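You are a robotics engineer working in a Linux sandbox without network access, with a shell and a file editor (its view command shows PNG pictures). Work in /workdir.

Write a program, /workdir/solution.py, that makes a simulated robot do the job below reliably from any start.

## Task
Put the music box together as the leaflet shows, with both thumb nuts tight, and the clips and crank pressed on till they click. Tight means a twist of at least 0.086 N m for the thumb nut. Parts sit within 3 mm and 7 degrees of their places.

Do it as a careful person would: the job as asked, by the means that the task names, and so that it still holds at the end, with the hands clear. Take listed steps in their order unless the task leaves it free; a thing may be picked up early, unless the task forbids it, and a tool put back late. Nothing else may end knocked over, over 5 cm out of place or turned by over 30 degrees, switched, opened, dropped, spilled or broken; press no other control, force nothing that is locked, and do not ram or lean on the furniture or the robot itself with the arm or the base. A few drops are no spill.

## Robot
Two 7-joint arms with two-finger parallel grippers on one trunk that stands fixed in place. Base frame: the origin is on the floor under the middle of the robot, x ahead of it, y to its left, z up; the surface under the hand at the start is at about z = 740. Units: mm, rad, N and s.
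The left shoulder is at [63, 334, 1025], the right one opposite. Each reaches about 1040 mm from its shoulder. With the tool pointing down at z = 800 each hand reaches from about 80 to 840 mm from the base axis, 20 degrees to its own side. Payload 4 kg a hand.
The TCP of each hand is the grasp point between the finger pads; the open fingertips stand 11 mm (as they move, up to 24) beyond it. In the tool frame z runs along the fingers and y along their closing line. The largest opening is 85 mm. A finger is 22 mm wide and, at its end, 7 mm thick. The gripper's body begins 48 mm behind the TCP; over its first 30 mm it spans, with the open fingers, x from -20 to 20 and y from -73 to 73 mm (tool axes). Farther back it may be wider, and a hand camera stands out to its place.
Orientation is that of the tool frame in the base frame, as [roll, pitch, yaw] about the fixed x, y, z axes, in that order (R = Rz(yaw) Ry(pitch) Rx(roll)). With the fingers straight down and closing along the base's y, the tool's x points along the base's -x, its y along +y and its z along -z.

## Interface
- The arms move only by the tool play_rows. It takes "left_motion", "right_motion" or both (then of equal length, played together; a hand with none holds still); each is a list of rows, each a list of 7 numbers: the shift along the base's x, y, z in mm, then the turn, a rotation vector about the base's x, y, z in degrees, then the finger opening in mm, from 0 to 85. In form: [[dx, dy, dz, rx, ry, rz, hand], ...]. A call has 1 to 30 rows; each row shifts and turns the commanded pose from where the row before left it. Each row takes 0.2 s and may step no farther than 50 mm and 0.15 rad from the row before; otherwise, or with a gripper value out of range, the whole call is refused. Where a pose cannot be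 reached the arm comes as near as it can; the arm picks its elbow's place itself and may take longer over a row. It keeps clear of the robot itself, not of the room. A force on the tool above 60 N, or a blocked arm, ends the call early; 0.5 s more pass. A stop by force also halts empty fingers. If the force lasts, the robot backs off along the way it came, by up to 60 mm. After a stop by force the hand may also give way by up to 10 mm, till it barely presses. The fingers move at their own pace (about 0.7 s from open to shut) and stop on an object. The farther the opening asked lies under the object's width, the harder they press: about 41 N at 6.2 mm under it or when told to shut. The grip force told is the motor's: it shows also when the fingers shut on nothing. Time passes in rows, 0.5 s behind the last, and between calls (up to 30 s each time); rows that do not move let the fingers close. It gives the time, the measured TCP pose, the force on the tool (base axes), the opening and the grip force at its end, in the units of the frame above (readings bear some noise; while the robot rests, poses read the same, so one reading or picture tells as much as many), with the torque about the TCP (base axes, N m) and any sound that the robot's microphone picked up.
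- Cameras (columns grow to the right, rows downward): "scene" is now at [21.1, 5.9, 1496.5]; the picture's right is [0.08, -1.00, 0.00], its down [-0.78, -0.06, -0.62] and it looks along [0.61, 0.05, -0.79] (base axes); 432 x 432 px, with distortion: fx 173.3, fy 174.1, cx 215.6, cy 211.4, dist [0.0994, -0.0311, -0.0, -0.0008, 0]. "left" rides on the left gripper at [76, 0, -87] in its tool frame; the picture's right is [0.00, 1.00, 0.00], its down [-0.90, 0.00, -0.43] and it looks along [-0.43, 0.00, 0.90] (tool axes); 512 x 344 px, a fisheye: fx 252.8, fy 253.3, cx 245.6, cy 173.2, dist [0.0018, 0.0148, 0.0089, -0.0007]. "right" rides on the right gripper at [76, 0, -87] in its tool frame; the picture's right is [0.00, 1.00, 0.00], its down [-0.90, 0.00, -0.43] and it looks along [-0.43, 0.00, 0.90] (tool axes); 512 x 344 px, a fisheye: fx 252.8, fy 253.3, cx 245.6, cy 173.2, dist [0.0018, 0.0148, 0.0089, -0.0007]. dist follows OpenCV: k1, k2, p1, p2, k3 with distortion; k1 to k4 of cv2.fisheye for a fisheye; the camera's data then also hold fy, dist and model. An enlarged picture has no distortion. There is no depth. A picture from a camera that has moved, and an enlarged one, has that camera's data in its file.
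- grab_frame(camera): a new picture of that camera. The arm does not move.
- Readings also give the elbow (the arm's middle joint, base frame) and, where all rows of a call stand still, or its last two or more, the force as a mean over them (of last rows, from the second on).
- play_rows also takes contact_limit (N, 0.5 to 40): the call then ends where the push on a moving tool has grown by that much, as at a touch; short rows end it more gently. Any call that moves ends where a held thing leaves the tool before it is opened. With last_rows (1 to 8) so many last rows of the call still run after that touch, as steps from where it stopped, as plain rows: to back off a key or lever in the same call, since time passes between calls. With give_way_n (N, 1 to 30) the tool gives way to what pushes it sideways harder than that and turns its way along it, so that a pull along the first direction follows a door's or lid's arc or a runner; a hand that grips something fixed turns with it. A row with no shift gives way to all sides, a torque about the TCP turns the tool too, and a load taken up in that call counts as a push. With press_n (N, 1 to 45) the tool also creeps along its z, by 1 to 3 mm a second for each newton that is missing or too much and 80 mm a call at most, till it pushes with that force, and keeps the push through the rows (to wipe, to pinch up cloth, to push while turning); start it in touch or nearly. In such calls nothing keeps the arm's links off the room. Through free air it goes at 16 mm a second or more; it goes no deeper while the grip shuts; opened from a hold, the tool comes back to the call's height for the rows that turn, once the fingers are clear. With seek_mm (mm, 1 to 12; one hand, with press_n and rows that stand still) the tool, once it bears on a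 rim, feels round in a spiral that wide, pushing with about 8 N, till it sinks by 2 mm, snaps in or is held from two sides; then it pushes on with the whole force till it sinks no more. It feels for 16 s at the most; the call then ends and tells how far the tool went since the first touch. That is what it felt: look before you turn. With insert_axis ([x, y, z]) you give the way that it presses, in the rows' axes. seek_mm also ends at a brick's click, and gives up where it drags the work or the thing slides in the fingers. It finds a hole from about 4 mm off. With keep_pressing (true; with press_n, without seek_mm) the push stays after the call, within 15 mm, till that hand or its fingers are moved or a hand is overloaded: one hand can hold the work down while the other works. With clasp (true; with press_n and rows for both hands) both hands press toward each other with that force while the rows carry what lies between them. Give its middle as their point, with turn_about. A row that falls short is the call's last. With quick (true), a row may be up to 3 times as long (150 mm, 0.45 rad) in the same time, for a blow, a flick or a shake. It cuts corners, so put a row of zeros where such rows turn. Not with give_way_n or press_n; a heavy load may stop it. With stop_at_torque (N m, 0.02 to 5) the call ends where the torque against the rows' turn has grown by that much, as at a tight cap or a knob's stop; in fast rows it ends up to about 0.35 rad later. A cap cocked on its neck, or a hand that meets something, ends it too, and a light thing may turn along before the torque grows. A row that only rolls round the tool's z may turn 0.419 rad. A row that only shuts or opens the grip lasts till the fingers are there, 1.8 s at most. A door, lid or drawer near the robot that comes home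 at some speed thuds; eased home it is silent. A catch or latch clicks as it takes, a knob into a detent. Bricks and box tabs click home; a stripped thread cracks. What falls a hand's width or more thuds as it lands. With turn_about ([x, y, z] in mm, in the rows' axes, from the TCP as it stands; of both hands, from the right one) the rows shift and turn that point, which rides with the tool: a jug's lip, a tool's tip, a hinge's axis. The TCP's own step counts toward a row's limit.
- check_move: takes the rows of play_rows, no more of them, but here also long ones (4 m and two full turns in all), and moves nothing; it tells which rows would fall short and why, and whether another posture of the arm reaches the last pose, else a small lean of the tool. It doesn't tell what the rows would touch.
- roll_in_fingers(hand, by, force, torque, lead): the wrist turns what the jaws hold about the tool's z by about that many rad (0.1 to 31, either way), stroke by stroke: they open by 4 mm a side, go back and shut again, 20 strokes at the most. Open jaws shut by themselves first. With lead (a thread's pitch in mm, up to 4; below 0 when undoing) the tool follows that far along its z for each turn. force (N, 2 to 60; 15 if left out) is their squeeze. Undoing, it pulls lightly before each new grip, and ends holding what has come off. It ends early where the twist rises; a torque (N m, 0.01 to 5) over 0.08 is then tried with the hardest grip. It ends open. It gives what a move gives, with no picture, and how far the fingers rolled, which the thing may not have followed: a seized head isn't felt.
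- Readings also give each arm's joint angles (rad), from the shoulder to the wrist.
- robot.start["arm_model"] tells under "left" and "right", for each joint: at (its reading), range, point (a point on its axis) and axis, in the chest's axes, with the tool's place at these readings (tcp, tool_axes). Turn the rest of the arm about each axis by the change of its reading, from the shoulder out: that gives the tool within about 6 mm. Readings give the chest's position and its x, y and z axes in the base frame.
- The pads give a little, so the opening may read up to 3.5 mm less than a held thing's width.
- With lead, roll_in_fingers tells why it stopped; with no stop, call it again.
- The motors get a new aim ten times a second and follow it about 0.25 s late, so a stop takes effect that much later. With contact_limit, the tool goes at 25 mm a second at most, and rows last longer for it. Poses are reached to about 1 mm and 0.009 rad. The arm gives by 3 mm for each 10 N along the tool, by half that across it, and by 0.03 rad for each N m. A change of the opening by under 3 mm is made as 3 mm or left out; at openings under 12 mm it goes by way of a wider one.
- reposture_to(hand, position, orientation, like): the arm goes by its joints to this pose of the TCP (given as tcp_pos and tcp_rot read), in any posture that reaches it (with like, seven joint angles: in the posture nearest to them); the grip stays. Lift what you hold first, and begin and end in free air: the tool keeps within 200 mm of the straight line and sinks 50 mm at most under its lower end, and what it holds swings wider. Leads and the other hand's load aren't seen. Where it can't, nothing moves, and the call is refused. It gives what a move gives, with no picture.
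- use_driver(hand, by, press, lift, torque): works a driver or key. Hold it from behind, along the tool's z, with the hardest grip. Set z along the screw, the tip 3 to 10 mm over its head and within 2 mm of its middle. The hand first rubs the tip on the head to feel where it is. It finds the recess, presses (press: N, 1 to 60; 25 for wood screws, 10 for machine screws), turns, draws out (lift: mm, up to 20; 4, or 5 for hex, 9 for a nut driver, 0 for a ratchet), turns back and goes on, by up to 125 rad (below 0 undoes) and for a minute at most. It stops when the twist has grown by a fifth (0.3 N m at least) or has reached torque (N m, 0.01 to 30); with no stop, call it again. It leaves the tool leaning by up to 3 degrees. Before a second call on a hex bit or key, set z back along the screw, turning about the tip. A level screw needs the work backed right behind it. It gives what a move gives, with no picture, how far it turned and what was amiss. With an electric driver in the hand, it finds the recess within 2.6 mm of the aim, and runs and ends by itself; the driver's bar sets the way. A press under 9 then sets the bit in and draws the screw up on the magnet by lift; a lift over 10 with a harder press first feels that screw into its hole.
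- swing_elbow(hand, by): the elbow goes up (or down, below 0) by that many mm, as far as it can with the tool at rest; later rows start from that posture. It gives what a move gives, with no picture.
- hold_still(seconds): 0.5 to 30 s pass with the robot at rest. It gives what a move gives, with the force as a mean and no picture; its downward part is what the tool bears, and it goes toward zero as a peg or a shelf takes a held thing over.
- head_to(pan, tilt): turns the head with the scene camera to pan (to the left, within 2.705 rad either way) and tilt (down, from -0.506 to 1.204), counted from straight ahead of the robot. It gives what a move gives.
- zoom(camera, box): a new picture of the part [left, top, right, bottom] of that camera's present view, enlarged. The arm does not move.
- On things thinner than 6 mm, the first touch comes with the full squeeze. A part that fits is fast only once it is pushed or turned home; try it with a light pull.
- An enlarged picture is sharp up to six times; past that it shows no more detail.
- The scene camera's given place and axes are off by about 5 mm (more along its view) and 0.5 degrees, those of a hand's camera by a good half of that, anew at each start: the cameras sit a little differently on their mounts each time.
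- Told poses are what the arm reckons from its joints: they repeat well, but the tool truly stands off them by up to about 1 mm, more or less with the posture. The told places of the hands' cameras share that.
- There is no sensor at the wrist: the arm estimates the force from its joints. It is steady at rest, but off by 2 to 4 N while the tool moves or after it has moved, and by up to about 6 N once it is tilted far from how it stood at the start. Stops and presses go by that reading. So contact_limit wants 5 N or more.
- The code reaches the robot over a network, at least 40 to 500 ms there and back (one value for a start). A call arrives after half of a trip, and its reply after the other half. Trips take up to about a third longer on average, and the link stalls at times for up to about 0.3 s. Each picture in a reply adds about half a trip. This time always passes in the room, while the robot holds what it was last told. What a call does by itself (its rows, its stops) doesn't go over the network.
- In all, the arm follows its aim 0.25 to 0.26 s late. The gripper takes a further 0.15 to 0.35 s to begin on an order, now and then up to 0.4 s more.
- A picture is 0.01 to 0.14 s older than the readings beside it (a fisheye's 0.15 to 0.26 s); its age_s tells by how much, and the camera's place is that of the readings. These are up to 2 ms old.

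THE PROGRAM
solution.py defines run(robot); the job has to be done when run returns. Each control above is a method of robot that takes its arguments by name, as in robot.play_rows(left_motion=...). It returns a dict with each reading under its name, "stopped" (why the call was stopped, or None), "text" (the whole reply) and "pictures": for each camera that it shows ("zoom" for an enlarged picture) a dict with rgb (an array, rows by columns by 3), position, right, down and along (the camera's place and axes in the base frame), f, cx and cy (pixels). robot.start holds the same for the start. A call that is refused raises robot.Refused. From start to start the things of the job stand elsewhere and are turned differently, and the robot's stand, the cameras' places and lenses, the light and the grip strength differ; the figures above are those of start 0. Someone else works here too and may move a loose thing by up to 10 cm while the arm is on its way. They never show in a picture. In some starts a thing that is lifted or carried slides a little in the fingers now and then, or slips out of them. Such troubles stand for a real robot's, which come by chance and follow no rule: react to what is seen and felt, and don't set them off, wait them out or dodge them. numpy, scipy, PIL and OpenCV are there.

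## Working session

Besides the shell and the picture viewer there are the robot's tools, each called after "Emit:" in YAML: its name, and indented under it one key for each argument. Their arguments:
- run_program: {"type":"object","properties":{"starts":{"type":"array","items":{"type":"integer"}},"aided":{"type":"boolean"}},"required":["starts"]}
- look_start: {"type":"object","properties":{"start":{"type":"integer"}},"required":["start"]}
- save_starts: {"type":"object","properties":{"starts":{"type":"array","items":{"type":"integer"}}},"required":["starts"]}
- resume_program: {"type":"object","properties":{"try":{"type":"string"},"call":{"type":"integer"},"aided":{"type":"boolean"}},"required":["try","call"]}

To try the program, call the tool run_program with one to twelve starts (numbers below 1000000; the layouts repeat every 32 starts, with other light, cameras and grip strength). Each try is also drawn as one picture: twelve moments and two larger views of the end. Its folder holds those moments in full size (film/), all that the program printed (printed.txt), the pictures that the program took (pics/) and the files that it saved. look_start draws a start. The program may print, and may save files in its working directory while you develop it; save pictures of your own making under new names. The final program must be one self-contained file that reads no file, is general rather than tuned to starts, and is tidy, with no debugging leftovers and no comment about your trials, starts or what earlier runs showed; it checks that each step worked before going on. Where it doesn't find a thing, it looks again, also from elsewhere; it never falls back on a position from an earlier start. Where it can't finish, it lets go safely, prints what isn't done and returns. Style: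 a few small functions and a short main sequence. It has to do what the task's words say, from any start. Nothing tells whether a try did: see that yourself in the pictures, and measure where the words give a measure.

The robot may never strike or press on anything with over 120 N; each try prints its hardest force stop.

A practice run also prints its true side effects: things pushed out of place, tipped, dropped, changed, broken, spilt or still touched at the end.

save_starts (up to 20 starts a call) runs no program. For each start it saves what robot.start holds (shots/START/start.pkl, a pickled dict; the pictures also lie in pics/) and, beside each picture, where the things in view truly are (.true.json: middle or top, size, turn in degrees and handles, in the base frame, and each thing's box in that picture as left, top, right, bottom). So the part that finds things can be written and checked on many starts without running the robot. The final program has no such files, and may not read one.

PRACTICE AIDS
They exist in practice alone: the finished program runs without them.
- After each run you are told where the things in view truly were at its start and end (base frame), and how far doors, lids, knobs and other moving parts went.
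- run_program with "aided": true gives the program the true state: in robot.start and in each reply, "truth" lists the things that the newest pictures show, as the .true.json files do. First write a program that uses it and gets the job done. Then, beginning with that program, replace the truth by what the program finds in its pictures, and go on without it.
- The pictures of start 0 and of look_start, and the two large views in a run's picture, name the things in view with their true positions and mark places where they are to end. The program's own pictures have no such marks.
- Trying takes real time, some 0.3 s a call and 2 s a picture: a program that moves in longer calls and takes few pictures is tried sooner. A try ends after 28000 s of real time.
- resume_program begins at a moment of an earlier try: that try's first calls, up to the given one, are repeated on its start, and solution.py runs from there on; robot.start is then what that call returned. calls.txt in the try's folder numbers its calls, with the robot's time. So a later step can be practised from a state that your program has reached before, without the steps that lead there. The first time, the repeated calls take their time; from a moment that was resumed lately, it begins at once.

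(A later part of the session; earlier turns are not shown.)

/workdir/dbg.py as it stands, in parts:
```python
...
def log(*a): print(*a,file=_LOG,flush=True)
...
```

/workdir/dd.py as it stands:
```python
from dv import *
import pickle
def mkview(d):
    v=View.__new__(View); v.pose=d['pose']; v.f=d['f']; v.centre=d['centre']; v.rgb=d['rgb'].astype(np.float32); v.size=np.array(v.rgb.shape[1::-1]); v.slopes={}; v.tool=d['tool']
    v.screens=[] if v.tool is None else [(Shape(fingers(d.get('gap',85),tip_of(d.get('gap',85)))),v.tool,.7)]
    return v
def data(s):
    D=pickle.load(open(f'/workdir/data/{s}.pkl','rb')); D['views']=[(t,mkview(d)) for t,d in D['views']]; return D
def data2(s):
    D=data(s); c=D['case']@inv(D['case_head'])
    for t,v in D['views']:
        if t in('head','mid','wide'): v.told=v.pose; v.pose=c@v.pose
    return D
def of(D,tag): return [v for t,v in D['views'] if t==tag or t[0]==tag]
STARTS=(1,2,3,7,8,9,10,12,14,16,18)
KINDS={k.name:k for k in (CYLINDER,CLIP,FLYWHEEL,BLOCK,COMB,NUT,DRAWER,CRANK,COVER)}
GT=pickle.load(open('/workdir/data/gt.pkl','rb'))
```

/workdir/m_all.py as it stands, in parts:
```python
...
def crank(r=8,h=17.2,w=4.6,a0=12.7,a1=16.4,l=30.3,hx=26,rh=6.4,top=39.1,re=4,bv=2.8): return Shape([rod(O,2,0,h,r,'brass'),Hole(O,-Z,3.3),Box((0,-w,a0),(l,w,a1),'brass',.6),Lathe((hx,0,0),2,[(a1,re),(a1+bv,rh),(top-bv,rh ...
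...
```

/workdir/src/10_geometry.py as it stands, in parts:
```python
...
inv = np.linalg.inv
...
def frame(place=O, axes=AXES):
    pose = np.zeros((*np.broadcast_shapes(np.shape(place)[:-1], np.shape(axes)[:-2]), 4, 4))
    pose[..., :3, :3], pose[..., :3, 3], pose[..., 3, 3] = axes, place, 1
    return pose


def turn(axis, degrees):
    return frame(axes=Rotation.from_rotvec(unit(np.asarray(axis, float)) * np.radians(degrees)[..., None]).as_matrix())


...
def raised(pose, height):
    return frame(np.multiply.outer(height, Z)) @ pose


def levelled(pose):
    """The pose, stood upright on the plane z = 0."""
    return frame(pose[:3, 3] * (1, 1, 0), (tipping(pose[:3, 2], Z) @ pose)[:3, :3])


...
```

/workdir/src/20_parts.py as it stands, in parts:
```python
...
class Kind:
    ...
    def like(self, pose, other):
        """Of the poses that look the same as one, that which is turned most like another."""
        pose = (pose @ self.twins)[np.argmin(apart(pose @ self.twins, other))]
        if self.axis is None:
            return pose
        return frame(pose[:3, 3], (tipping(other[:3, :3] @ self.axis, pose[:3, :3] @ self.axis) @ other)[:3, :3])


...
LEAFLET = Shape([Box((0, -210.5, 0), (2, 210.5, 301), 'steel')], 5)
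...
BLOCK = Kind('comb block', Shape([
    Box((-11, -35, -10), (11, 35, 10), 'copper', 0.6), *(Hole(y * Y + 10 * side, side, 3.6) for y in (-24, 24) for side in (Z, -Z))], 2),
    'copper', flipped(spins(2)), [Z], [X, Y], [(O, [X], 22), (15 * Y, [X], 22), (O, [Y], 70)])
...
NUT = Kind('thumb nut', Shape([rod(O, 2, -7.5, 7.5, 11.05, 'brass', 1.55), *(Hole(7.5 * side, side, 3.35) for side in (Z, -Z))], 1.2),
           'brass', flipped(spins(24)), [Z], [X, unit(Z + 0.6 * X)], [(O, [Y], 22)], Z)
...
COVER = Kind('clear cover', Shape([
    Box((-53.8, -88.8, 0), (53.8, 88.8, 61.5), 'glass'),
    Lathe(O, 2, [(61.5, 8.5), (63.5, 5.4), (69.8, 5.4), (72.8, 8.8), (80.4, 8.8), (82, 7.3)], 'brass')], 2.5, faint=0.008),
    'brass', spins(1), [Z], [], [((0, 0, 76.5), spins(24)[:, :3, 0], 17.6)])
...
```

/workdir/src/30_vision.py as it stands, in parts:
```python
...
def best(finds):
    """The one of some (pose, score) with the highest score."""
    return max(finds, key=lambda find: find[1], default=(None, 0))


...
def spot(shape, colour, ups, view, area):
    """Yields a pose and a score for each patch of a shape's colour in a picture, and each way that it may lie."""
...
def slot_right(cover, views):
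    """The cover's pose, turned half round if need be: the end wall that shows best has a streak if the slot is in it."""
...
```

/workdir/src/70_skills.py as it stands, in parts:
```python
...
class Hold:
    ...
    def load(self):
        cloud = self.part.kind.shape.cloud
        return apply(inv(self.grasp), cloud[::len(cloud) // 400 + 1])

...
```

Emit:
run_program:
  starts: [0]
  aided: true

```text
start 0: the program ran to its end; ended at 1099 s after 315 calls; force stops 0; side effects: music cover is still touched; picture: runs/011_start0/film.png
truly, at the start (base frame, mm): pin cylinder middle [675.0, 388.0, 772.0], turned 5.0 degrees; comb block middle [500.0, 132.0, 758.0], turned 115.0 degrees; steel comb middle [500.0, 282.0, 759.0], turned -85.0 degrees; flywheel middle [460.0, -65.0, 767.0], turned -6.0 degrees; trinket drawer middle [503.0, -315.0, 764.0], turned -47.0 degrees; clear cover middle [715.0, -190.0, 789.0], turned 52.0 degrees; bearing clip middle [758.0, 312.0, 746.0], turned 167.0 degrees; bearing clip middle [499.0, 397.0, 754.0], turned 124.0 degrees; thumb nut middle [523.0, 479.0, 755.0], turned 147.0 degrees; thumb nut middle [426.0, 167.0, 752.0], turned -135.0 degrees; crank middle [581.0, -188.0, 763.0], turned 55.0 degrees; music box work board middle [600.0, 79.0, 758.0], turned -85.0 degrees; music box case middle [645.0, 83.0, 789.0], turned -85.0 degrees
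truly, at the end (base frame, mm): pin cylinder middle [651.0, 160.0, 818.0], turned 12.0 degrees; comb block middle [596.0, 173.0, 804.0], turned 102.0 degrees; steel comb middle [607.0, 175.0, 817.0], turned -78.0 degrees; flywheel middle [587.0, 250.0, 813.0], turned 1.0 degrees; trinket drawer middle [584.0, 179.0, 769.0], turned -77.0 degrees; clear cover middle [635.0, -147.0, 825.0], turned -109.0 degrees; bearing clip middle [758.0, 312.0, 746.0], turned 167.0 degrees; bearing clip middle [499.0, 398.0, 754.0], turned 124.0 degrees; thumb nut middle [601.0, 150.0, 827.0], turned 145.0 degrees; thumb nut middle [591.0, 197.0, 827.0], turned -33.0 degrees; crank middle [725.0, 6.0, 755.0], turned -156.0 degrees; music box work board middle [600.0, 80.0, 758.0], turned -85.0 degrees; music box case middle [627.0, 188.0, 789.0], turned -78.0 degrees; music box leaflet middle [943.0, 91.0, 873.0], turned -96.0 degrees; blue shorts middle [872.0, -515.0, 770.0], its own corners (two of the hem, then the upper outer ends) [[823.0, -511.0, 741.0], [836.0, -622.0, 741.0], [954.0, -634.0, 744.0], [967.0, -491.0, 743.0]], the middle of its top edge [902.0, -594.0, 741.0], 19% lying open
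no hand can get at the bearing clip as it lies
no hand can get at the bearing clip as it lies
no hand can get at the bearing clip as it lies
no hand can get at the bearing clip as it lies
no hand can get at the bearing clip as it lies
no hand can get at the bearing clip as it lies
the right arm fell short: out of reach
no hand can get at the trinket drawer as it lies
no hand can get at the trinket drawer as it lies
the right arm fell short: out of reach
the clear cover does not go in
crash
```

```bash
cd /workdir && grep -nE '=====|TROUBLE|PLAN|recognise|heard|roll|swin|REFUS|cpu|Error' runs/011_start0/log.txt | cut -c1-230
```

```text
29:  d7 recognise cylinder 0.64 at [ 54.99 301.9   25.8 ] moved [-7.65 -5.25  9.84] [ 1.13 -0.    0.46]
32:  d8 recognise comb 0.78 at [-128.99  209.7    10.06] moved [-4.04 -3.64  9.16] [-0.67  2.55 -0.21]
35:  d9 recognise block 0.84 at [-141.24   60.75    9.44] moved [0.98 0.15 1.64] [0.61 2.5  1.11]
40:  d10 recognise drawer 0.83 at [-174.86 -384.47   16.19] moved [-0.3   2.92  3.35] [-0.57  0.01  0.2 ]
43:  d11 recognise cover 0.92 at [  46.7  -277.6    40.51] moved [-2.3   2.61  1.15] [ -1.53  -0.19 179.63]
46:  d12 recognise flywheel 0.88 at [-197.03 -132.13   18.84] moved [-16.5    6.03   9.75] [13.76 58.8  -0.32]
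49:  d13 recognise crank 0.87 at [ -86.93 -263.75   15.11] moved [-0.62  2.62  2.6 ] [ 0.56  0.55 -0.13]
54:  d14 recognise nut 0.90 at [-211.22  100.99    6.16] moved [ 8.34  0.8  -3.31] [-4.59 -7.14 -3.74]
57:  d15 recognise nut 0.91 at [-89.22 405.03   8.43] moved [ 2.39 -1.09  2.56] [ 1.16 -3.17  0.02]
60:  d16 recognise clip 0.91 at [-121.26  324.95    5.21] moved [ 0.82 -1.24  1.93] [-1.06  0.59  0.96]
63:  d17 recognise clip 0.86 at [130.26 219.59  -1.73] moved [ 5.52  0.93 -5.75] [ 1.9   3.1  -0.01]
64:===== pin cylinder
65:PLAN pin cylinder left w30.4 last=True grasp [-0.   15.    8.97] r[-127.28  127.28   -0.  ] tilts 1 0 end [18. -6. 70.] r[0. 0. 0.] cpu 0
92:===== bearing clip
93:TROUBLE no hand can get at the bearing clip as it lies
95:TROUBLE no hand can get at the bearing clip as it lies
97:TROUBLE no hand can get at the bearing clip as it lies
99:===== bearing clip
100:TROUBLE no hand can get at the bearing clip as it lies
102:TROUBLE no hand can get at the bearing clip as it lies
104:TROUBLE no hand can get at the bearing clip as it lies
106:===== flywheel
107:PLAN flywheel left w22 last=True grasp [ 0.   -0.   46.55] r[-166.3    68.88    0.  ] tilts 0 0 end [-26.  69.  46.] r[0. 0. 0.] cpu 1
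132:===== comb block
133:PLAN comb block left w70 last=True grasp [ 0.    0.   10.47] r[180.   0.   0.] tilts 1 0 end [-34.  -8.  56.] r[0. 0. 0.] cpu 0
160:===== steel comb
161:PLAN steel comb left w70 last=True grasp [ 0.    0.   14.97] r[180.   0.  -0.] tilts 1 0 end [-34.  -8.  69.] r[0. 0. 0.] cpu 0
184:===== thumb nut
185:PLAN thumb nut right w22 last=True grasp [-0.    0.   18.55] r[  0. 180.   0.] tilts 39 0 end [-34.  16.  87.] r[  0.   0. 120.] cpu 1
203:191 r roll n1 d[0 0 0] -> [-36.96  18.03 102.44] F[-0.7 -1.2  0.2] g31.2/0 dj0.31 {'by': 20, 'lead': 1.25, 'torque': 0.15} {'fingers rolled': 13.788, 'strokes': 5}
204:192 r roll n1 d[0 0 0] -> [-35.52  18.41  99.74] F[-1.6 -0.1 -1.1] g31.2/0 dj0.35 {'by': 20, 'lead': 1.25, 'torque': 0.15} {'fingers rolled': 15.708, 'strokes': 6}
205:193 r roll n1 d[0 0 0] -> [-36.07  17.85  99.04] F[-0.9  0.8 -1.1] g31.5/0 dj0.06 {'by': 20, 'lead': 1.25, 'torque': 0.15} {'stopped': 'the twist at the wrist rose to the torque asked for', 'fingers rolled': 8.552, 'strokes': 
213:===== thumb nut
214:PLAN thumb nut left w22 last=True grasp [ 0.    0.   18.55] r[178.46  23.49  -0.  ] tilts 1 0 end [-34. -32.  87.] r[0. 0. 0.] cpu 1
230:216 l roll n1 d[0 0 0] -> [-36.1  -30.68 102.4 ] F[-1.3 -0.7  0.4] g32.5/0 dj0.75 {'by': 20, 'lead': 1.25, 'torque': 0.15} {'fingers rolled': 16.581, 'strokes': 6}
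231:217 l roll n1 d[0 0 0] -> [-35.53 -31.03 100.3 ] F[-2.  -0.8  2.6] g31.5/0 dj0.74 {'by': 20, 'lead': 1.25, 'torque': 0.15} {'fingers rolled': 15.708, 'strokes': 6}
232:218 l roll n1 d[0 0 0] -> [-36.37 -31.56  99.9 ] F[ 0.  -1.1  1.7] g31.5/0 dj0.37 {'by': 20, 'lead': 1.25, 'torque': 0.15} {'stopped': 'the twist at the wrist rose to the torque asked for', 'fingers rolled': 5.358, 'strokes': 
239:===== trinket drawer
240:PLAN trinket drawer right w54 last=True grasp [13.   -0.   20.53] r[180.   0.  -0.] tilts 4 0 end [-102.     0.     8.8] r[0. 0. 0.] cpu 0
267:TROUBLE the right arm fell short: out of reach
273:  d72 recognise drawer 0.81 at [-45.36   0.96  21.26] moved [24.29 -1.27 -1.51] [-179.59   -1.73   -0.38]
274:TROUBLE no hand can get at the trinket drawer as it lies
276:TROUBLE no hand can get at the trinket drawer as it lies
278:===== crank
279:PLAN crank right w12.8 last=True grasp [ 22.55 -12.87  45.56] r[-85.39 111.28  35.37] tilts 45 47 end [  18. -116.   70.] r[   0.    127.28 -127.28] cpu 1
303:283 r swin n1 d[0 0 0] -> [ -5.42 -75.77 112.44] F[-1.2  0.7 -0.3] g0.0/29 dj0.48 {'by': np.float64(35.27717322288345)} 
309:TROUBLE the right arm fell short: out of reach
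311:===== clear cover
312:PLAN clear cover right w17.6 last=True grasp [-3.75  2.17 92.67] r[168.77 -45.22  22.22] tilts 15 15 end [ 0.  0. 39.] r[0. 0. 0.] cpu 1
337:TROUBLE the clear cover does not go in
355:    log('TROUBLE',t); print(t); recover(bench)
370:cpu 95.41672168
```

View /workdir/runs/011_start0/film.png

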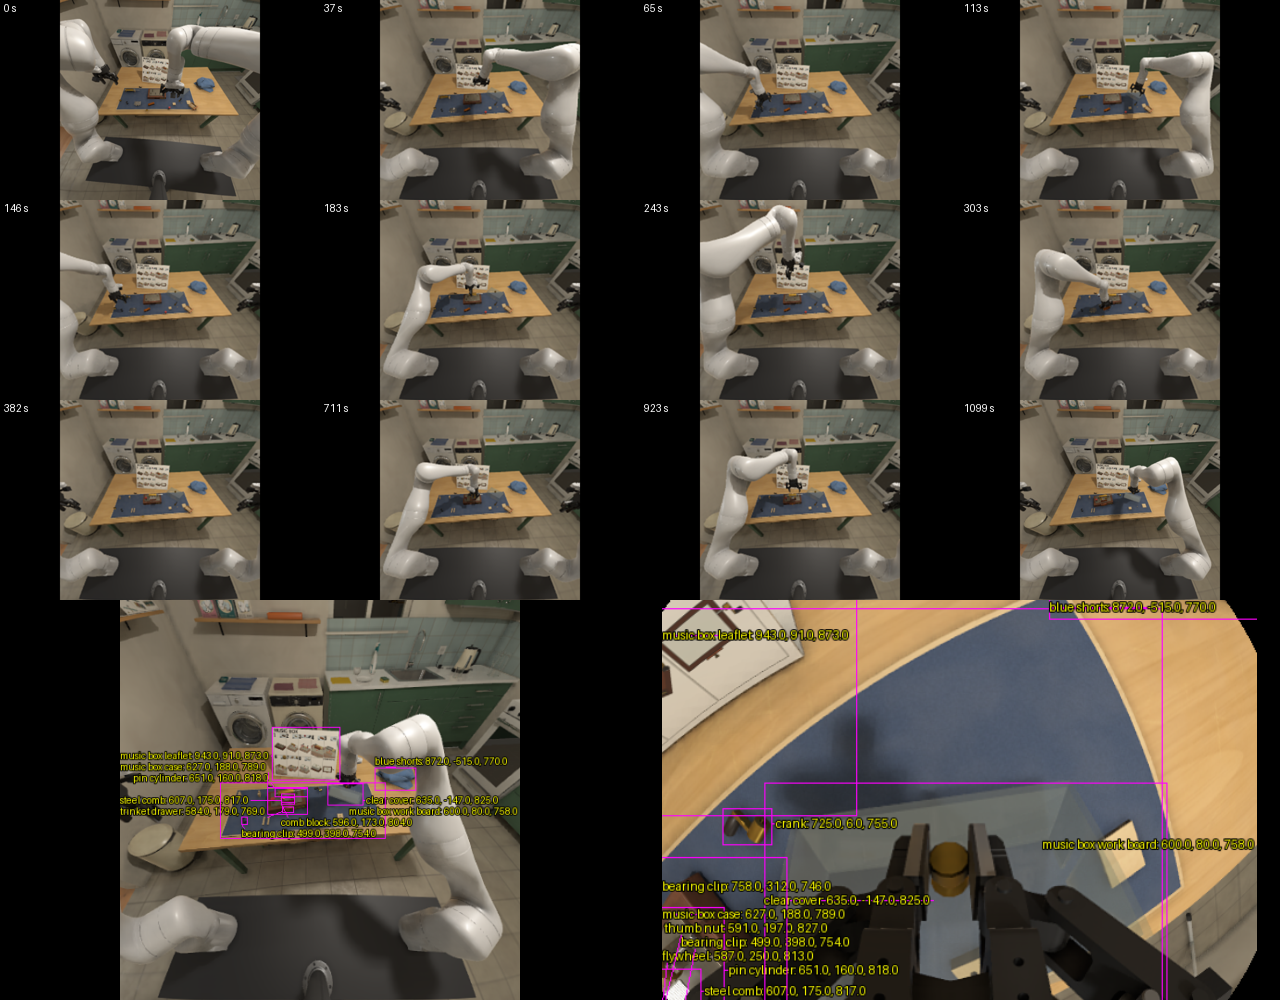

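```bash
cd /workdir; sed -n '241,310p' runs/011_start0/log.txt | sed -E "s/'stopped': .stopped in row [0-9]+ \((left|right) hand\)://; s/'insert_axis': [^]]*\]//" | cut -c1-200
```

```text
225 l repo n1 d[0 0 0] -> [-276.43  502.26  290.2 ] F[-0.8 -0.5  0.9] g85.1/0 dj0.06  
226 r play n14 d[ 164.65  236.72 -222.41] -> [-183.24 -391.69   68.24] F[-0.9 -1.1  0. ] g31.5/0 dj0.22  
227 r play n3 d[0. 0. 0.] -> [-183.35 -391.78   68.44] F[-1.  -1.1  0. ] g85.1/0 dj0.22  
  d66 match drawer 0.79 at [-174.86 -384.49   16.43] moved [ 0.   -0.02  0.24] [-0.2  -0.36  0.25]
229 r play n3 d[0. 0. 0.] -> [-183.35 -391.78   68.44] F[-1.  -1.1  0. ] g68.4/0 dj0.22  
230 r play n19 d[ -0.46   0.09 -44.41] -> [-183.34 -391.68   23.74] F[-0.1 -0.1  0.3] g68.4/0 dj0.27 {'contact_limit': 7} 
231 r play n3 d[0. 0. 0.] -> [-183.25 -391.79   23.94] F[-0.1  0.5  0.5] g54.0/41 dj0.28  
232 r play n14 d[-0.56  0.09 30.09] -> [-183.33 -391.58   53.84] F[-0.9 -0.3 -1. ] g54.0/41 dj0.23 {'contact_limit': 15} 
  d67 match drawer 0.65 at [-174.34 -384.77   46.39] moved [ 0.54 -0.35  0.13] [-1.14  0.23  0.19]
234 r play n16 d[ 18.24 393.95 -25.04] -> [-133.13   -0.88   28.54] F[-0.8  0.3 -1.8] g54.0/41 dj0.06  
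  d68 match drawer 0.78 at [-122.29   -0.74   20.96] moved [-0.05 -0.36  0.22] [-0.61 -0.01  0.38]
  d69 match case 0.99 at [-2.18 -2.49 41.93] moved [-2.03 -2.49 -0.57] [-0.27  0.53  0.42]
237 r play n2 d[ 7.14 -2.21  0.65] -> [-126.75   -3.91   28.84] F[-0.9 -0.9 -0.7] g54.0/40 dj0.05  
  d70 match drawer 0.64 at [-115.51   -4.02   21.32] moved [ 0.41 -0.3   0.28] [-0.07 -0.27 -0.01]
  d71 match case 0.88 at [-0.38 -0.   42.54] moved [-0.23 -0.    0.04] [0.04 0.   0.4 ]
240 r play n2 d[ 2.18  2.95 -0.27] -> [-123.42   -1.17   28.74] F[-0.7  0.  -1.1] g54.0/41 dj0.05  
241 r play n16 d[34.96  2.87  0.  ] -> [-122.99   -0.81   29.04] F[-0.9 -0.5 -1. ] g54.0/40 dj0.05 {'contact_limit': 7} { the force on the tool changed by as much as '}
242 r play n10 d[0. 0. 0.] -> [-80.52   1.93  30.54] F[-2.3 -0.6 -0.8] g54.0/40 dj0.05 {'press_n': 10, , 'seek_mm': 2.5} { it sank and bears again, or is held from tw', 'the right tool went since the 
243 r play n3 d[0. 0. 0.] -> [-80.52   1.93  30.54] F[-1.6 -0.5 -0.9] g61.2/0 dj0.05  
244 r play n14 d[-0. -0. 30.] -> [-80.73   1.85  60.74] F[-0.7  0.3 -0.8] g61.2/0 dj0.05 {'contact_limit': 15} 
245 r play n3 d[0. 0. 0.] -> [-80.93   1.87  60.24] F[-0.8  0.3 -0.8] g0.0/32 dj0.05  
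246 r play n5 d[-62.75  -7.02 -21.65] -> [-144.29    0.04   38.34] F[-1.2 -0.4  0.3] g0.0/33 dj0.24  
247 r play n19 d[44.11  3.58  0.25] -> [-104.37   -0.12   38.94] F[-2.3 -0.5 -0.3] g0.0/31 dj0.21 {'contact_limit': 7} { the force on the tool changed by as much as'}
248 r play n3 d[ 4.31  0.48 -0.35] -> [-104.26   -0.03   39.04] F[-2.4 -1.1  0.3] g0.0/31 dj0.20 {'contact_limit': 7} { the force on the tool changed by as much as '}
249 r play n10 d[0. 0. 0.] -> [-103.33    0.29   39.14] F[-10.8  -3.    3.3] g0.0/31 dj0.19 {'press_n': 10, } 
250 r play n4 d[-14.95  -1.23  -0.  ] -> [-112.83   -0.53   38.34] F[-1.3 -1.1 -0.4] g0.0/33 dj0.20  
TROUBLE the right arm fell short: out of reach
251 r play n12 d[-0. -0. 25.] -> [-113.35    0.51   64.34] F[-1.  -0.9 -0.8] g0.0/33 dj0.19 {'contact_limit': 15} 
252 r play n24 d[-202.8 -633.2  226.6] -> [-368.14 -615.32  290.94] F[-0.6 -1.  -1.9] g0.0/33 dj0.47  
253 r repo n1 d[0 0 0] -> [-367.03 -614.01  291.14] F[-1.1 -0.1  0. ] g0.0/33 dj0.07  
254 l play n19 d[ 257.62 -431.76 -136.14] -> [-54.55  50.26 153.4 ] F[-0.6  0.   0.9] g85.1/0 dj0.18  
256 l play n6 d[ -6.59 -82.95   6.49] -> [-67.31 -32.08 160.7 ] F[-2.1 -0.9  0.1] g85.1/0 dj0.17  
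  d72 recognise drawer 0.81 at [-45.36   0.96  21.26] moved [24.29 -1.27 -1.51] [-179.59   -1.73   -0.38]
TROUBLE no hand can get at the trinket drawer as it lies
258 l play n12 d[-0.  0. 25.] -> [-67.27 -31.58 185.6 ] F[-1.2  0.3  0.3] g85.1/0 dj0.17 {'contact_limit': 15} 
TROUBLE no hand can get at the trinket drawer as it lies
259 l play n12 d[-0.  0. 25.] -> [-67.25 -31.28 211.8 ] F[-1.5 -2.   0. ] g85.1/0 dj0.17 {'contact_limit': 15} 
===== crank
PLAN crank right w12.8 last=True grasp [ 22.55 -12.87  45.56] r[-85.39 111.28  35.37] tilts 45 47 end [  18. -116.   70.] r[   0.    127.28 -127.28] cpu 1
260 l repo n1 d[0 0 0] -> [-276.55  501.97  289.9 ] F[ 0.1 -0.2  0.7] g85.1/0 dj0.07  
261 r play n23 d[ 261.17  349.01 -213.23] -> [ -77.65 -286.07   76.64] F[-1.5 -0.6  0.4] g0.0/33 dj0.03  
262 r play n3 d[0. 0. 0.] -> [ -77.76 -286.16   76.74] F[-1.5  0.2 -0.7] g85.1/0 dj0.03  
  d73 match crank 0.90 at [ -86.02 -262.69   15.28] moved [0.91 1.06 0.17] [ 0.25 -0.07  0.14]
264 r play n3 d[0. 0. 0.] -> [ -77.76 -286.16   76.84] F[-1.5  0.2 -0.7] g23.2/0 dj0.03  
265 r play n19 d[  0.34  -0.31 -44.05] -> [ -77.58 -286.37   33.34] F[-2.1 -1.5  1. ] g23.2/0 dj0.05 {'contact_limit': 7} 
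266 r play n3 d[0. 0. 0.] -> [ -77.57 -286.27   33.44] F[-2.  -1.2  1.2] g12.7/41 dj0.05  
267 r play n13 d[ 0.14 -0.21 29.35] -> [ -77.89 -286.55   62.74] F[-2.4  0.4 -1.6] g12.7/41 dj0.04 {'contact_limit': 15} 
  d74 match crank 0.92 at [ -86.9  -262.73   45.22] moved [-0.66  0.09  0.5 ] [-0.01  0.07  0.93]
269 r play n30 d[ 62.36 105.56  55.52] -> [  -6.74 -186.03  118.44] F[-1.9  0.5 -1.1] g12.7/41 dj0.67  
270 r play n4 d[  2.23   3.77 -35.61] -> [  -5.15 -182.55   82.44] F[-1.6  0.7 -1.2] g12.7/41 dj0.68  
  d75 match crank 0.91 at [   5.3  -155.87   69.58] moved [ 0.11  0.37 -0.29] [-0.19  0.27  0.08]
  d76 match case 0.91 at [-1.55  2.62 43.02] moved [-1.4   2.62  0.52] [ 0.17 -0.12  0.44]
273 r play n3 d[-0.61 11.05  0.26] -> [  -4.39 -170.87   82.84] F[-1.   0.2 -0.4] g12.7/41 dj0.68  
  d77 match crank 0.91 at [   6.2  -144.42   69.89] moved [ 0.22  0.04 -0.25] [0.06 0.24 0.09]
  d78 match case 0.93 at [-1.7   2.43 42.87] moved [-1.55  2.43  0.37] [ 0.15 -0.11  0.42]
276 r play n2 d[-0.73 -0.79 -0.14] -> [  -5.68 -171.87   82.64] F[-0.6  0.2 -1.6] g12.7/41 dj0.68  
277 r play n7 d[-1.08 13.22  0.  ] -> [  -5.76 -158.21   82.54] F[-2.  -0.4 -0.8] g12.7/41 dj0.69 {'contact_limit': 7} 
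278 r play n10 d[0. 0. 0.] -> [  -2.82 -139.49   82.24] F[-1.3 -8.4 -0.4] g12.7/40 dj0.69 {'press_n': 15, } 
279 r play n10 d[0. 0. 0.] -> [ -2.13 -83.36  82.54] F[-0.1 -8.  -0.1] g12.7/41 dj0.69 {'press_n': 28, } 
280 r play n3 d[0. 0. 0.] -> [ -1.9  -82.98  82.44] F[-0.5  0.8 -0.9] g19.6/0 dj0.69  
281 r play n14 d[-0.  0. 30.] -> [ -5.74 -76.04 113.44] F[-1.2 -0.5 -1.7] g19.6/0 dj0.69 {'contact_limit': 15} 
282 r play n3 d[0. 0. 0.] -> [ -5.46 -76.26 113.14] F[-1.2 -0.5 -1.7] g0.0/29 dj0.70  
283 r swin n1 d[0 0 0] -> [ -5.42 -75.77 112.44] F[-1.2  0.7 -0.3] g0.0/29 dj0.48 {'by': np.float64(35.27717322288345)} 
284 r play n8 d[ 29.99 -79.09 -24.65] -> [  17.6  -157.22   87.94] F[-0.5  0.4 -0.7] g0.0/29 dj0.23  
285 r play n7 d[-0.68 13.17 -0.15] -> [  18.56 -144.26   88.14] F[-0.1 -1.  -0.3] g0.0/29 dj0.24 {'contact_limit': 7} 
286 r play n10 d[0. 0. 0.] -> [ 18.27 -84.23  88.24] F[-0.2 -0.7 -1.1] g0.0/29 dj0.23 {'press_n': 30, } 
287 r play n10 d[0. 0. 0.] -> [ 20.55 -29.43  87.04] F[ 1.2 -6.9 -0.6] g0.0/29 dj0.21 {'press_n': 45, } 
288 r play n4 d[  1.23 -14.95   0.  ] -> [ 18.52 -39.5   88.54] F[-0.8  0.2 -1.3] g0.0/29 dj0.22  
TROUBLE the right arm fell short: out of reach
289 r play n12 d[-0.  0. 25.] -> [ 17.78 -38.74 113.94] F[-2.   0.7 -0.8] g0.0/29 dj0.22 {'contact_limit': 15} 
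```

```bash
cd /workdir && ls -la --time-style=full-iso runs/011_start0/ | awk '{print $7,$9}' | grep jpg | sed -n '1~6p' | cut -c1-8,19- | tr '\n' ' '; ls runs/011_start0/pics | wc -l; grep -c zoom runs/011_start0/calls.txt; uptime; free -g | head -2
```

```text
22:11:01 d001.jpg 22:11:48 d007.jpg 22:12:49 d013.jpg 22:13:45 d019.jpg 22:14:42 d025.jpg 22:15:38 d031.jpg 22:16:23 d037.jpg 22:17:21 d043.jpg 22:17:44 d049.jpg 22:18:22 d055.jpg 22:23:45 d061.jpg 22:30:36 d067.jpg 22:33:13 d073.jpg 22:35:13 d079.jpg 208
101
 22:41:15 up  1:48,  0 users,  load average: 0.00, 0.00, 0.00
               total        used        free      shared  buff/cache   available
Mem:               3           0           3           0           0           3
```

```bash
cd /workdir && grep -E '^241 ' runs/011_start0/log.txt | cut -c100-200; python3 - <<'EOF'
from dd import *
for x in GT[1]: print([ (y if not isinstance(y,np.ndarray) else y[:3,3].round(1)) for y in x])
D=data(1); print(D.keys(), D['case'][:3,3])
import json
print([ (t.get('name'),t) for t in (lambda j: j if isinstance(j,list) else j.get('things',j))(json.load(open(glob.glob('shots/1/pics/*scene*.true.json')[0]))) if 'leaflet' in str(t)])
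EOF
sed -n '1,28p' runs/011_start0/log.txt | cut -c1-150; grep -n 'match' runs/011_start0/log.txt | sed -n '7,62p' | cut -c1-120
```

```text
{'contact_limit': 7} {'stopped': 'stopped in row 4 (right hand): the force on the tool changed by as 
['pin cylinder', (670.0, 202.0, 772.0), array([669.8, 230.5, 771. ]), np.float64(0.5731122898707953)]
['comb block', (473.0, 290.0, 758.0), array([472. , 290. , 746.9]), np.float64(0.9425889403732916)]
['steel comb', (487.0, 110.0, 759.0), array([475.6, 110.1, 756.1]), np.float64(0.8795477360713261)]
['flywheel', (496.0, -252.0, 767.0), array([ 495.2, -252.5,  747.8]), np.float64(0.8997781812179895)]
['trinket drawer', (478.0, -497.0, 764.0), array([ 489.8, -517.6,  751.2]), np.float64(0.7631351079603707)]
['clear cover', (664.0, -464.0, 789.0), array([ 663.1, -465.3,  747.1]), np.float64(0.8572091197244255)]
['bearing clip', (738.0, -5.0, 752.0), array([743.3,  -0.1, 749. ]), np.float64(0.8575432831516341)]
['bearing clip', (540.0, 43.0, 754.0), array([531.1,  41.7, 752.9]), np.float64(0.7587216587564874)]
['thumb nut', (535.0, 236.0, 755.0), array([534.7, 236.5, 746.9]), np.float64(0.8665518257923298)]
['thumb nut', (594.0, 36.0, 755.0), array([593.2,  36. , 761.8]), np.float64(0.9052334088952445)]
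['crank', (564.0, -408.0, 763.0), array([ 548.2, -395.3,  751. ]), np.float64(0.8071474500016306)]
dict_keys(['views', 'start', 'scene', 'truth', 'case', 'case_head']) [616.86 -99.83 747.9 ]
[]
1 l repo n1 d[0 0 0] -> [330.4 560.4 290.2] F[-1.  -0.4  1.5] g85.1/0 dj0.08  
2 r repo n1 d[0 0 0] -> [ 329.9 -559.9  290.2] F[-0.4  0.  -0.5] g85.1/0 dj0.02  
  d1 match board 0.36 at [694.18  91.92  41.3 ] moved [-8.   -2.71  4.3 ] [ 0.37 -0.24 -1.71]
  d2 match board 0.71 at [606.83  85.98  39.7 ] moved [-5.71 -0.61  2.7 ] [ 0.25  0.28 -0.53]
pin cylinder [ 62.65 307.15  15.95]
steel comb [-124.95  213.35    0.9 ]
comb block [-142.21   60.6     7.8 ]
trinket drawer [-174.56 -387.39   12.84]
clear cover [  49.01 -280.21   39.36]
flywheel [-180.53 -138.16    9.09]
crank [ -86.31 -266.37   12.51]
thumb nut [-219.56  100.19    9.47]
thumb nut [-91.61 406.13   5.87]
bearing clip [-122.09  326.19    3.28]
bearing clip [124.74 218.66   4.02]
9 r play n18 d[317.59 371.85 -95.84] -> [ -25.93 -276.56  194.  ] F[-0.8 -0.3  0.2] g85.1/0 dj0.15  
  d3 match other 0.82 at [ -23.   -280.1   201.12] moved [ 2.85 -1.7  -0.08] [ 0.11 -0.12 -0.11]
11 r play n12 d[-38.77 267.13  83.25] -> [-43.    -6.93 277.3 ] F[-0.5 -1.6 -0.6] g85.1/0 dj0.10  
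13 r play n6 d[  6.38 -82.13 -17.71] -> [-43.4  -89.36 259.8 ] F[-1.4 -0.4 -0.3] g85.1/0 dj0.14  
  d4 match case 0.82 at [-6.47 -7.31 41.56] moved [-6.32 -7.31 -0.94] [-0.   -0.03  0.1 ]
15 r repo n1 d[0 0 0] -> [-367.59 -613.56  290.74] F[-1.4 -0.6 -0.2] g85.1/0 dj0.05  
16 l play n15 d[ 299.37 -233.36  -93.81] -> [ -3.53 238.4  195.8 ] F[-1.2 -1.   0.3] g85.1/0 dj0.13  
  d5 match other 0.86 at [ -4.51 237.94 200.46] moved [-2.25 -0.94 -2.82] [-0.08 -0.3  -0.14]
18 l play n13 d[ -42.03 -169.86   61.64] -> [-59.42  72.14 258.5 ] F[-1.2  0.4  1.3] g85.1/0 dj0.13  
20 l play n6 d[ 75.82 -32.35  16.1 ] -> [ 13.62  33.57 274.4 ] F[-2.  -1.3  1.9] g85.1/0 dj0.13  
  d6 match case 0.76 at [-6.43 -7.08 42.8 ] moved [-6.28 -7.08  0.3 ] [-0.01 -0.    0.02]
22 l play n13 d[-42.05 318.64 -86.07] -> [  4.15 362.65 188.1 ] F[-0.3  0.4  1.8] g85.1/0 dj0.11  
24 l play n6 d[ 75.01 -33.72  17.09] -> [ 75.46 322.59 205.4 ] F[-2.7 -0.1  0.8] g85.1/0 dj0.13  
67:  d18 match cylinder 0.76 at [ 54.64 301.41  24.88] moved [-0.36 -0.49 -0.91] [-1.39 -0.01  0.2 ]
72:  d19 match cylinder 0.77 at [ 55.02 301.32  53.47] moved [ 0.06  0.19 -1.71] [ 1.5   0.01 -0.11]
74:  d20 match cylinder 0.77 at [ 17.44 -34.05  90.82] moved [ 0.34 -0.39 -1.08] [ 1.07 -0.    0.05]
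75:  d21 match case 0.81 at [-0.38 -0.1  42.38] moved [-0.23 -0.1  -0.12] [ 0.14  0.31 -0.03]
77:  d22 match cylinder 0.74 at [ 18.64 -33.43  81.68] moved [ 0.05 -0.28 -0.63] [ 0.7   0.   -0.11]
78:  d23 match case 0.82 at [-0.29 -0.2  42.54] moved [-0.14 -0.2   0.04] [ 0.08  0.21 -0.04]
90:  d24 match case 0.83 at [-1.81  1.03 41.76] moved [-1.66  1.03 -0.74] [ 0.08 -0.01  0.29]
91:  d25 match cylinder 0.62 at [ 16.47 -32.91  70.47] moved [-0.03 -0.5   1.25] [-0.28 -0.    0.06]
109:  d26 match flywheel 0.91 at [-196.52 -133.32   18.96] moved [ 0.5  -1.19  0.12] [ 0.16  0.21 -0.  ]
114:  d27 match flywheel 0.90 at [-196.87 -133.64   48.21] moved [-0.73  0.01 -0.05] [ 0.4  -0.65  0.  ]
116:  d28 match flywheel 0.91 at [-26.23  68.6   93.28] moved [ 0.06 -0.36  0.24] [-0.01 -0.09 -0.  ]
117:  d29 match case 0.78 at [-1.33  1.09 42.25] moved [-1.18  1.09 -0.25] [0.04 0.07 0.26]
119:  d30 match flywheel 0.92 at [-27.77  70.09  84.39] moved [ 0.11 -0.27  0.06] [-0.23  0.22  0.  ]
120:  d31 match case 0.79 at [-1.42  1.17 42.29] moved [-1.27  1.17 -0.21] [0.07 0.18 0.27]
130:  d32 match case 0.83 at [-1.62  0.96 41.57] moved [-1.47  0.96 -0.93] [0.03 0.1  0.31]
131:  d33 match flywheel 0.89 at [-28.27  69.78  64.48] moved [-0.46 -0.02  0.32] [-0.19 -0.01  0.  ]
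135:  d34 match block 0.96 at [-141.23   61.26   10.21] moved [0.01 0.52 0.77] [-0.25  0.82 -0.21]
140:  d35 match block 0.95 at [-140.71   60.73   40.54] moved [-0.04 -0.09 -0.77] [-0.24  0.56  0.17]
142:  d36 match block 0.96 at [-34.44  -7.88 103.3 ] moved [ 0.18  0.08 -0.22] [-0.2   0.33  0.1 ]
143:  d37 match case 0.75 at [-1.42  1.06 42.72] moved [-1.27  1.06  0.22] [-0.11 -0.2   0.25]
145:  d38 match block 0.95 at [-34.93  -7.25  95.78] moved [ 0.27 -0.07 -0.04] [-0.06 -0.1  -0.06]
146:  d39 match case 0.57 at [-0.85  0.9  42.66] moved [-0.7   0.9   0.16] [ 0.11  0.22 -0.01]
158:  d40 match case 0.79 at [-1.87  0.86 41.78] moved [-1.72  0.86 -0.72] [-0.24  0.07  0.34]
159:  d41 match block 0.81 at [-35.1   -7.49  56.43] moved [ 0.55 -0.21  1.08] [ 0.54 -0.49 -0.27]
163:  d42 match comb 0.81 at [-128.69  209.66   10.78] moved [ 0.3  -0.04  0.71] [ 0.03  0.09 -0.12]
168:  d43 match comb 0.81 at [-127.59  209.23   39.93] moved [ 0.37 -0.72  0.34] [-0.28  1.29  0.51]
170:  d44 match comb 0.80 at [-23.01  -8.3   96.03] moved [ 0.03 -0.11 -1.07] [ 0.57  0.55 -0.6 ]
171:  d45 match case 0.77 at [-1.36  1.05 42.5 ] moved [-1.21  1.05  0.  ] [-0.15 -0.18  0.26]
173:  d46 match comb 0.80 at [-23.57  -7.15  88.11] moved [ 0.22 -0.04 -0.02] [-0.3  -0.18  0.2 ]
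174:  d47 match case 0.78 at [-1.57  1.09 42.5 ] moved [-1.42  1.09  0.  ] [-0.16 -0.19  0.28]
182:  d48 match case 0.78 at [-1.63  0.53 42.34] moved [-1.48  0.53 -0.16] [-0.16 -0.01  0.28]
183:  d49 match comb 0.76 at [-24.35  -7.84  68.23] moved [-0.06 -0.33 -0.63] [-0.07 -1.34  0.01]
188:  d50 match nut 0.97 at [-212.68  102.87    4.74] moved [-1.47  1.89 -1.42] [-0.25  1.86 -0.19]
193:  d51 match nut 0.97 at [-212.78  103.47   34.97] moved [-0.63  0.24 -0.07] [0.15 0.37 0.11]
196:  d52 match nut 0.95 at [-35.    16.23  99.84] moved [-0.29 -0.21 -0.63] [-0.61  0.15  0.  ]
197:  d53 match case 0.78 at [-1.9   2.65 42.54] moved [-1.75  2.65  0.04] [-0.28  0.29  0.35]
199:  d54 match nut 0.96 at [-36.2   18.18  92.27] moved [-0.21 -0.35 -0.21] [-0.23 -0.09  0.  ]
200:  d55 match case 0.78 at [-2.1   1.46 42.75] moved [-1.95  1.46  0.25] [0.5 0.4 0.2]
211:  d56 match case 0.84 at [-1.64  0.96 42.62] moved [-1.49  0.96  0.12] [-0.42  0.01  0.46]
212:  d57 match nut 0.88 at [-35.47  16.8   79.82] moved [ 0.15 -0.16  0.31] [-0.27 -1.08  0.01]
216:  d58 match nut 0.94 at [-89.1  405.11   8.18] moved [ 0.14  0.07 -0.25] [0.37 0.23 0.01]
221:  d59 match nut 0.97 at [-88.94 404.89  39.89] moved [ 0.01 -0.03 -0.28] [-0.16 -0.44 -0.01]
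223:  d60 match nut 0.97 at [-34.12 -32.22 101.35] moved [ 0.36  0.22 -0.03] [-0.15 -0.01 -0.  ]
224:  d61 match case 0.77 at [-1.73  1.12 42.49] moved [-1.58  1.12 -0.01] [ 0.04 -0.42  0.3 ]
226:  d62 match nut 0.97 at [-35.11 -30.38  92.14] moved [0.14 0.07 0.3 ] [-0.1  -0.13 -0.  ]
227:  d63 match case 0.79 at [-2.01  1.08 42.67] moved [-1.86  1.08  0.17] [-0.09 -0.32  0.29]
237:  d64 match case 0.71 at [-2.26  1.26 42.76] moved [-2.11  1.26  0.26] [0.05 0.24 0.37]
238:  d65 match nut 0.84 at [-36.28 -31.36  80.29] moved [-0.52 -0.38  0.42] [-0.89  0.36  0.  ]
244:  d66 match drawer 0.79 at [-174.86 -384.49   16.43] moved [ 0.   -0.02  0.24] [-0.2  -0.36  0.25]
249:  d67 match drawer 0.65 at [-174.34 -384.77   46.39] moved [ 0.54 -0.35  0.13] [-1.14  0.23  0.19]
251:  d68 match drawer 0.78 at [-122.29   -0.74   20.96] moved [-0.05 -0.36  0.22] [-0.61 -0.01  0.38]
252:  d69 match case 0.99 at [-2.18 -2.49 41.93] moved [-2.03 -2.49 -0.57] [-0.27  0.53  0.42]
254:  d70 match drawer 0.64 at [-115.51   -4.02   21.32] moved [ 0.41 -0.3   0.28] [-0.07 -0.27 -0.01]
255:  d71 match case 0.88 at [-0.38 -0.   42.54] moved [-0.23 -0.    0.04] [0.04 0.   0.4 ]
283:  d73 match crank 0.90 at [ -86.02 -262.69   15.28] moved [0.91 1.06 0.17] [ 0.25 -0.07  0.14]
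288:  d74 match crank 0.92 at [ -86.9  -262.73   45.22] moved [-0.66  0.09  0.5 ] [-0.01  0.07  0.93]
```

```bash
cd /workdir && cat > lg.sh <<'EOF'
#!/bin/bash
# lg.sh run from to
sed -n "$2,$3p" runs/$1*/log.txt | sed -E "s/'stopped': .stopped in row ([0-9]+) \((left|right) hand\):/STOP\1/; s/'insert_axis': [^]]*\]//; s/the force on the tool changed[a-z ]*/touch/; s/'the (left|right) tool went since the first touch'/went/; s/'contact_limit'/cl/; s/ dj[0-9.]+//; s/ +/ /g; s/ play//; s/d\[0. 0. 0.\] //" | cut -c1-${4:-190}
EOF
chmod +x lg.sh; ./lg.sh 011 79 87; ./lg.sh 011 122 127;  ./lg.sh 011 148 155; ./lg.sh 011 176 178; ./lg.sh 011 201 202; ./lg.sh 011 228 229; ./lg.sh 011 313 328
```

```text
83 l n2 d[-0.59 -0.65 0.91] -> [17.48 8.03 92.6 ] F[-0.1 -0.5 0.3] g31.2/40 
84 l n7 d[ 0. -0. -14.49] -> [18.38 7.96 91.2 ] F[-0.7 -0.2 -0.3] g31.5/41 {cl: 7} {STOP4 touch'}
85 l n7 d[ -0.9 -0. -13.09] -> [17.58 7.93 90.3 ] F[-1.5 -0.2 -0.4] g31.5/41 {cl: 7} {STOP4 touch'}
86 l n6 d[ -0.1 0.1 -12.19] -> [17.97 7.79 88.4 ] F[-0.6 -0.5 0.1] g31.5/41 {cl: 7} {STOP4 touch'}
87 l n6 d[ -0.5 0.2 -10.29] -> [17.78 8.01 83.4 ] F[0.2 0.9 1.8] g31.2/40 {cl: 7} {STOP6 touch'}
88 l n10 -> [16.98 9.28 79. ] F[-2.4 -0.1 0. ] g31.2/41 {'press_n': 10, , 'seek_mm': 2.5} {STOP10 it sank and bears again, or is held from two', went: [-1.1, 1.2, -4.4]}
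89 l n3 -> [16.96 8.98 79. ] F[-2. -0.6 0.1] g37.2/0 
90 l n14 d[-0. 0. 30.] -> [ 16.75 8.9 109.2 ] F[-0.6 0.3 -0.6] g37.2/0 {cl: 15} 
91 l n8 d[ 1.29 -44.47 149.56] -> [ 14.15 -35.84 258.6 ] F[-1.1 -0.8 1.2] g37.2/0 
116 l n9 d[ 0. -0. -19.16] -> [-26.14 69.24 108.3 ] F[-2.1 -1.1 0.8] g22.0/41 {cl: 7} {STOP5 touch'}
117 l n8 d[ -0.2 -0.2 -16.36] -> [-26.15 69.04 108.3 ] F[-0.6 -0.9 0.9] g22.0/40 {cl: 7} {STOP4 touch'}
118 l n10 -> [-26.39 69.86 92.3 ] F[-0.6 -0.4 1. ] g22.0/41 {'press_n': 10, , 'seek_mm': 2.5} {STOP10 it sank and bears again, or is held from two', went: [-0.1, -0.1, -15.4]}
119 l n3 -> [-26.39 69.86 92.3 ] F[-1. -0.8 1.1] g29.3/0 
120 l n14 d[-0. 0. 30.] -> [-26.17 70.04 122.3 ] F[ 0.1 -0.4 0.8] g29.3/0 {cl: 15} 
121 l n6 d[23. 21.93 90.29] -> [ -1.32 89.61 212.1 ] F[-1.1 -0.5 -1.1] g29.3/0 
140 l n17 d[ 0. -0. -39.47] -> [-34.61 -7.23 102.3 ] F[-2.3 -0.4 -0.5] g69.9/41 {cl: 7} {STOP4 touch'}
141 l n16 d[ 0. 0.1 -36.87] -> [-34.33 -7.45 102.3 ] F[-2. -0.2 -0.6] g69.9/40 {cl: 7} {STOP4 touch'}
142 l n10 -> [-36.34 -6.29 91. ] F[-0.7 -1.4 -1. ] g69.9/40 {'press_n': 10, , 'seek_mm': 2.5} {STOP10 it sank and bears again, or is held from two', went: [-2.2, 1.1, -11.2]}
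143 l n12 d[ 0. -0. -25.57] -> [-36.14 -6.3 91. ] F[-1.1 -1.2 -1.3] g69.9/41 {cl: 7} {STOP3 touch'}
144 l n10 -> [-36.41 -7.18 65.9 ] F[-0.8 -0.8 -1.7] g69.9/41 {'press_n': 10, , 'seek_mm': 2.5} {STOP10 it sank and bears again, or is held from two', went: [-0.3, -1.1, -24.9]}
145 l n3 -> [-36.12 -7.31 66. ] F[-0.9 -1.2 -0.1] g77.1/0 
146 l n13 d[-0. 0. 30.] -> [-35.42 -7.26 96.1 ] F[-1.1 -1. 0.3] g77.1/0 {cl: 15} 
147 l n8 d[-25.49 42.62 90.99] -> [-57.91 37.29 187.5 ] F[-0.9 -1. 0.1] g77.1/0 
166 l n8 d[ 0. -0. -16.83] -> [-35.08 -6.79 84. ] F[0.4 0.3 0.2] g69.9/41 {cl: 7} 
167 l n3 -> [-35.18 -6.78 83.9 ] F[0.2 0.4 1.2] g77.1/0 
168 l n14 d[-0. 0. 30.] -> [-35.37 -6.66 113.9 ] F[-2.1 -1.1 0.9] g77.1/0 {cl: 15} 
189 r n2 d[ 0.54 -1.91 0.73] -> [-35.26 16.78 110.94] F[-0.1 0.3 -0.1] g21.7/41 
190 r n4 d[ 0. -0. -6.57] -> [-35.16 16.77 104.34] F[ 0.5 0.6 -0.2] g20.3/41 {cl: 7} 
214 l n2 d[-0.79 -0.53 0.68] -> [-35.33 -31.05 111.2 ] F[-0.7 -1.7 0.2] g21.7/41 
215 l n4 d[ 0. -0. -7.12] -> [-35.2 -30.66 104.2 ] F[-0.9 -0.4 1.3] g21.7/41 {cl: 7} 
290 r n14 d[ 49.9 -239.65 23.24] -> [ 48.45 -282.66 136.44] F[-0.9 0.1 -0.4] g0.0/29 
291 r n3 -> [ 48.46 -282.46 136.54] F[-1. 0.1 -0.3] g85.1/0 
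 d79 match cover 0.59 at [ 50.33 -278.33 41.52] moved [ 3.63 -0.72 1.02] [-0.06 -0.17 4.88]
293 r n3 -> [ 48.46 -282.46 136.54] F[-0.9 0.2 -0.3] g31.9/0 
294 r n19 d[ 3.25 0.51 -43.33] -> [ 51.39 -282.3 93.44] F[0. 0.3 0.2] g31.9/0 {cl: 7} 
295 r n3 -> [ 51.28 -282.39 93.74] F[-1.4 1. 0.6] g17.7/41 
296 r n13 d[ 0.45 0.21 29.47] -> [ 51.68 -282.42 123.44] F[-0.9 -0.1 -3.6] g17.7/41 {cl: 15} 
 d80 match cover 0.91 at [ 51.92 -282.05 71.29] moved [ 1.61 -3.69 0.06] [0.37 0.24 0.08]
298 r n30 d[-138.45 272.23 77.94] -> [-63.3 0.32 201.34] F[-0.9 -0.8 -1.8] g17.7/41 
299 r n4 d[63.79 5.23 -7.39] -> [ 0.18 -0.17 193.74] F[-0.8 -0.8 -3.9] g17.7/41 
 d81 match cover 0.94 at [ 0.39 -0.79 141.43] moved [ 0.49 -0.47 -0.32] [-0.04 0.14 -0.06]
 d82 match case 0.10 at [-1.94 -1.9 42.65] moved [-1.79 -1.9 0.15] [-0.7 -0.68 -0.58]
302 r n3 d[-0.45 0.38 -8.78] -> [ 0.25 0.73 185.04] F[-0.6 -0.5 -2.2] g17.7/41 
 d83 match cover 0.95 at [ 0.44 -0.15 132.63] moved [ 0.02 -0.69 -0.45] [-0.07 -0.04 0.09]
 d84 match case 0.11 at [-1.69 0.53 41.68] moved [-1.54 0.53 -0.82] [-0.16 -0.52 0.26]
305 r n2 d[-0.46 -0.52 -0.06] -> [ 0.03 0.54 184.44] F[-0.3 -0.8 -2.3] g17.7/40 
```

```bash
cd /workdir
cat > m_scenes.py <<'EOF'
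from dd import *
S={}
for s in STARTS:
    D=data2(s); kit=raised(levelled(D['case']),D['case'][2,3]); K=inv(kit)
    v=of(D,'mid')[0] if of(D,'mid') else of(D,'wide')[0]; v.pose=K@v.pose
    leaf,sc=best(spot(LEAFLET,'steel',[turn(Y,-30)[:3,2]],v,np.array([(120,-700,-2),(1200,700,0)])))
    parts=[]
    for n,_,p,_ in GT[s]:
        k=KINDS[n]; p=K@p@frame({BLOCK:10,NUT:7.5}.get(k,0)*Z)
        if k is COVER:
            vs=of(D,'clear cover')
            for w in vs: w.pose=K@w.pose
            p=slot_right(p,vs)
        parts.append((n,k.like(p,frame())))
    S[s]=dict(K=K,leaf=leaf,parts=parts); print(s,kit[:3,3].round(),round(sc,2),leaf[:3,3].round())
pickle.dump(S,open('data/scenes.pkl','wb'))
EOF
python3 m_scenes.py
```

```text
1 [ 617. -100.  748.] 0.82 [212.  41.  -3.]
2 [699.  18. 748.] 0.75 [179. 100.  -5.]
3 [718.  -1. 748.] 0.71 [200.   4.  -5.]
7 [577. -50. 748.] 0.83 [157.  87.  -4.]
8 [714. -62. 748.] 0.76 [209.  40.  -5.]
9 [616.  -5. 748.] 0.86 [183. -16.  -4.]
10 [667. -77. 748.] 0.75 [192. -67.  -2.]
12 [635.  54. 748.] 0.83 [198.  70.  -4.]
14 [646. -72. 748.] 0.83 [200.  80.  -3.]
16 [624.  47. 748.] 0.74 [218.  84.  -2.]
18 [582. -14. 748.] 0.77 [211.  72.  -2.]
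```

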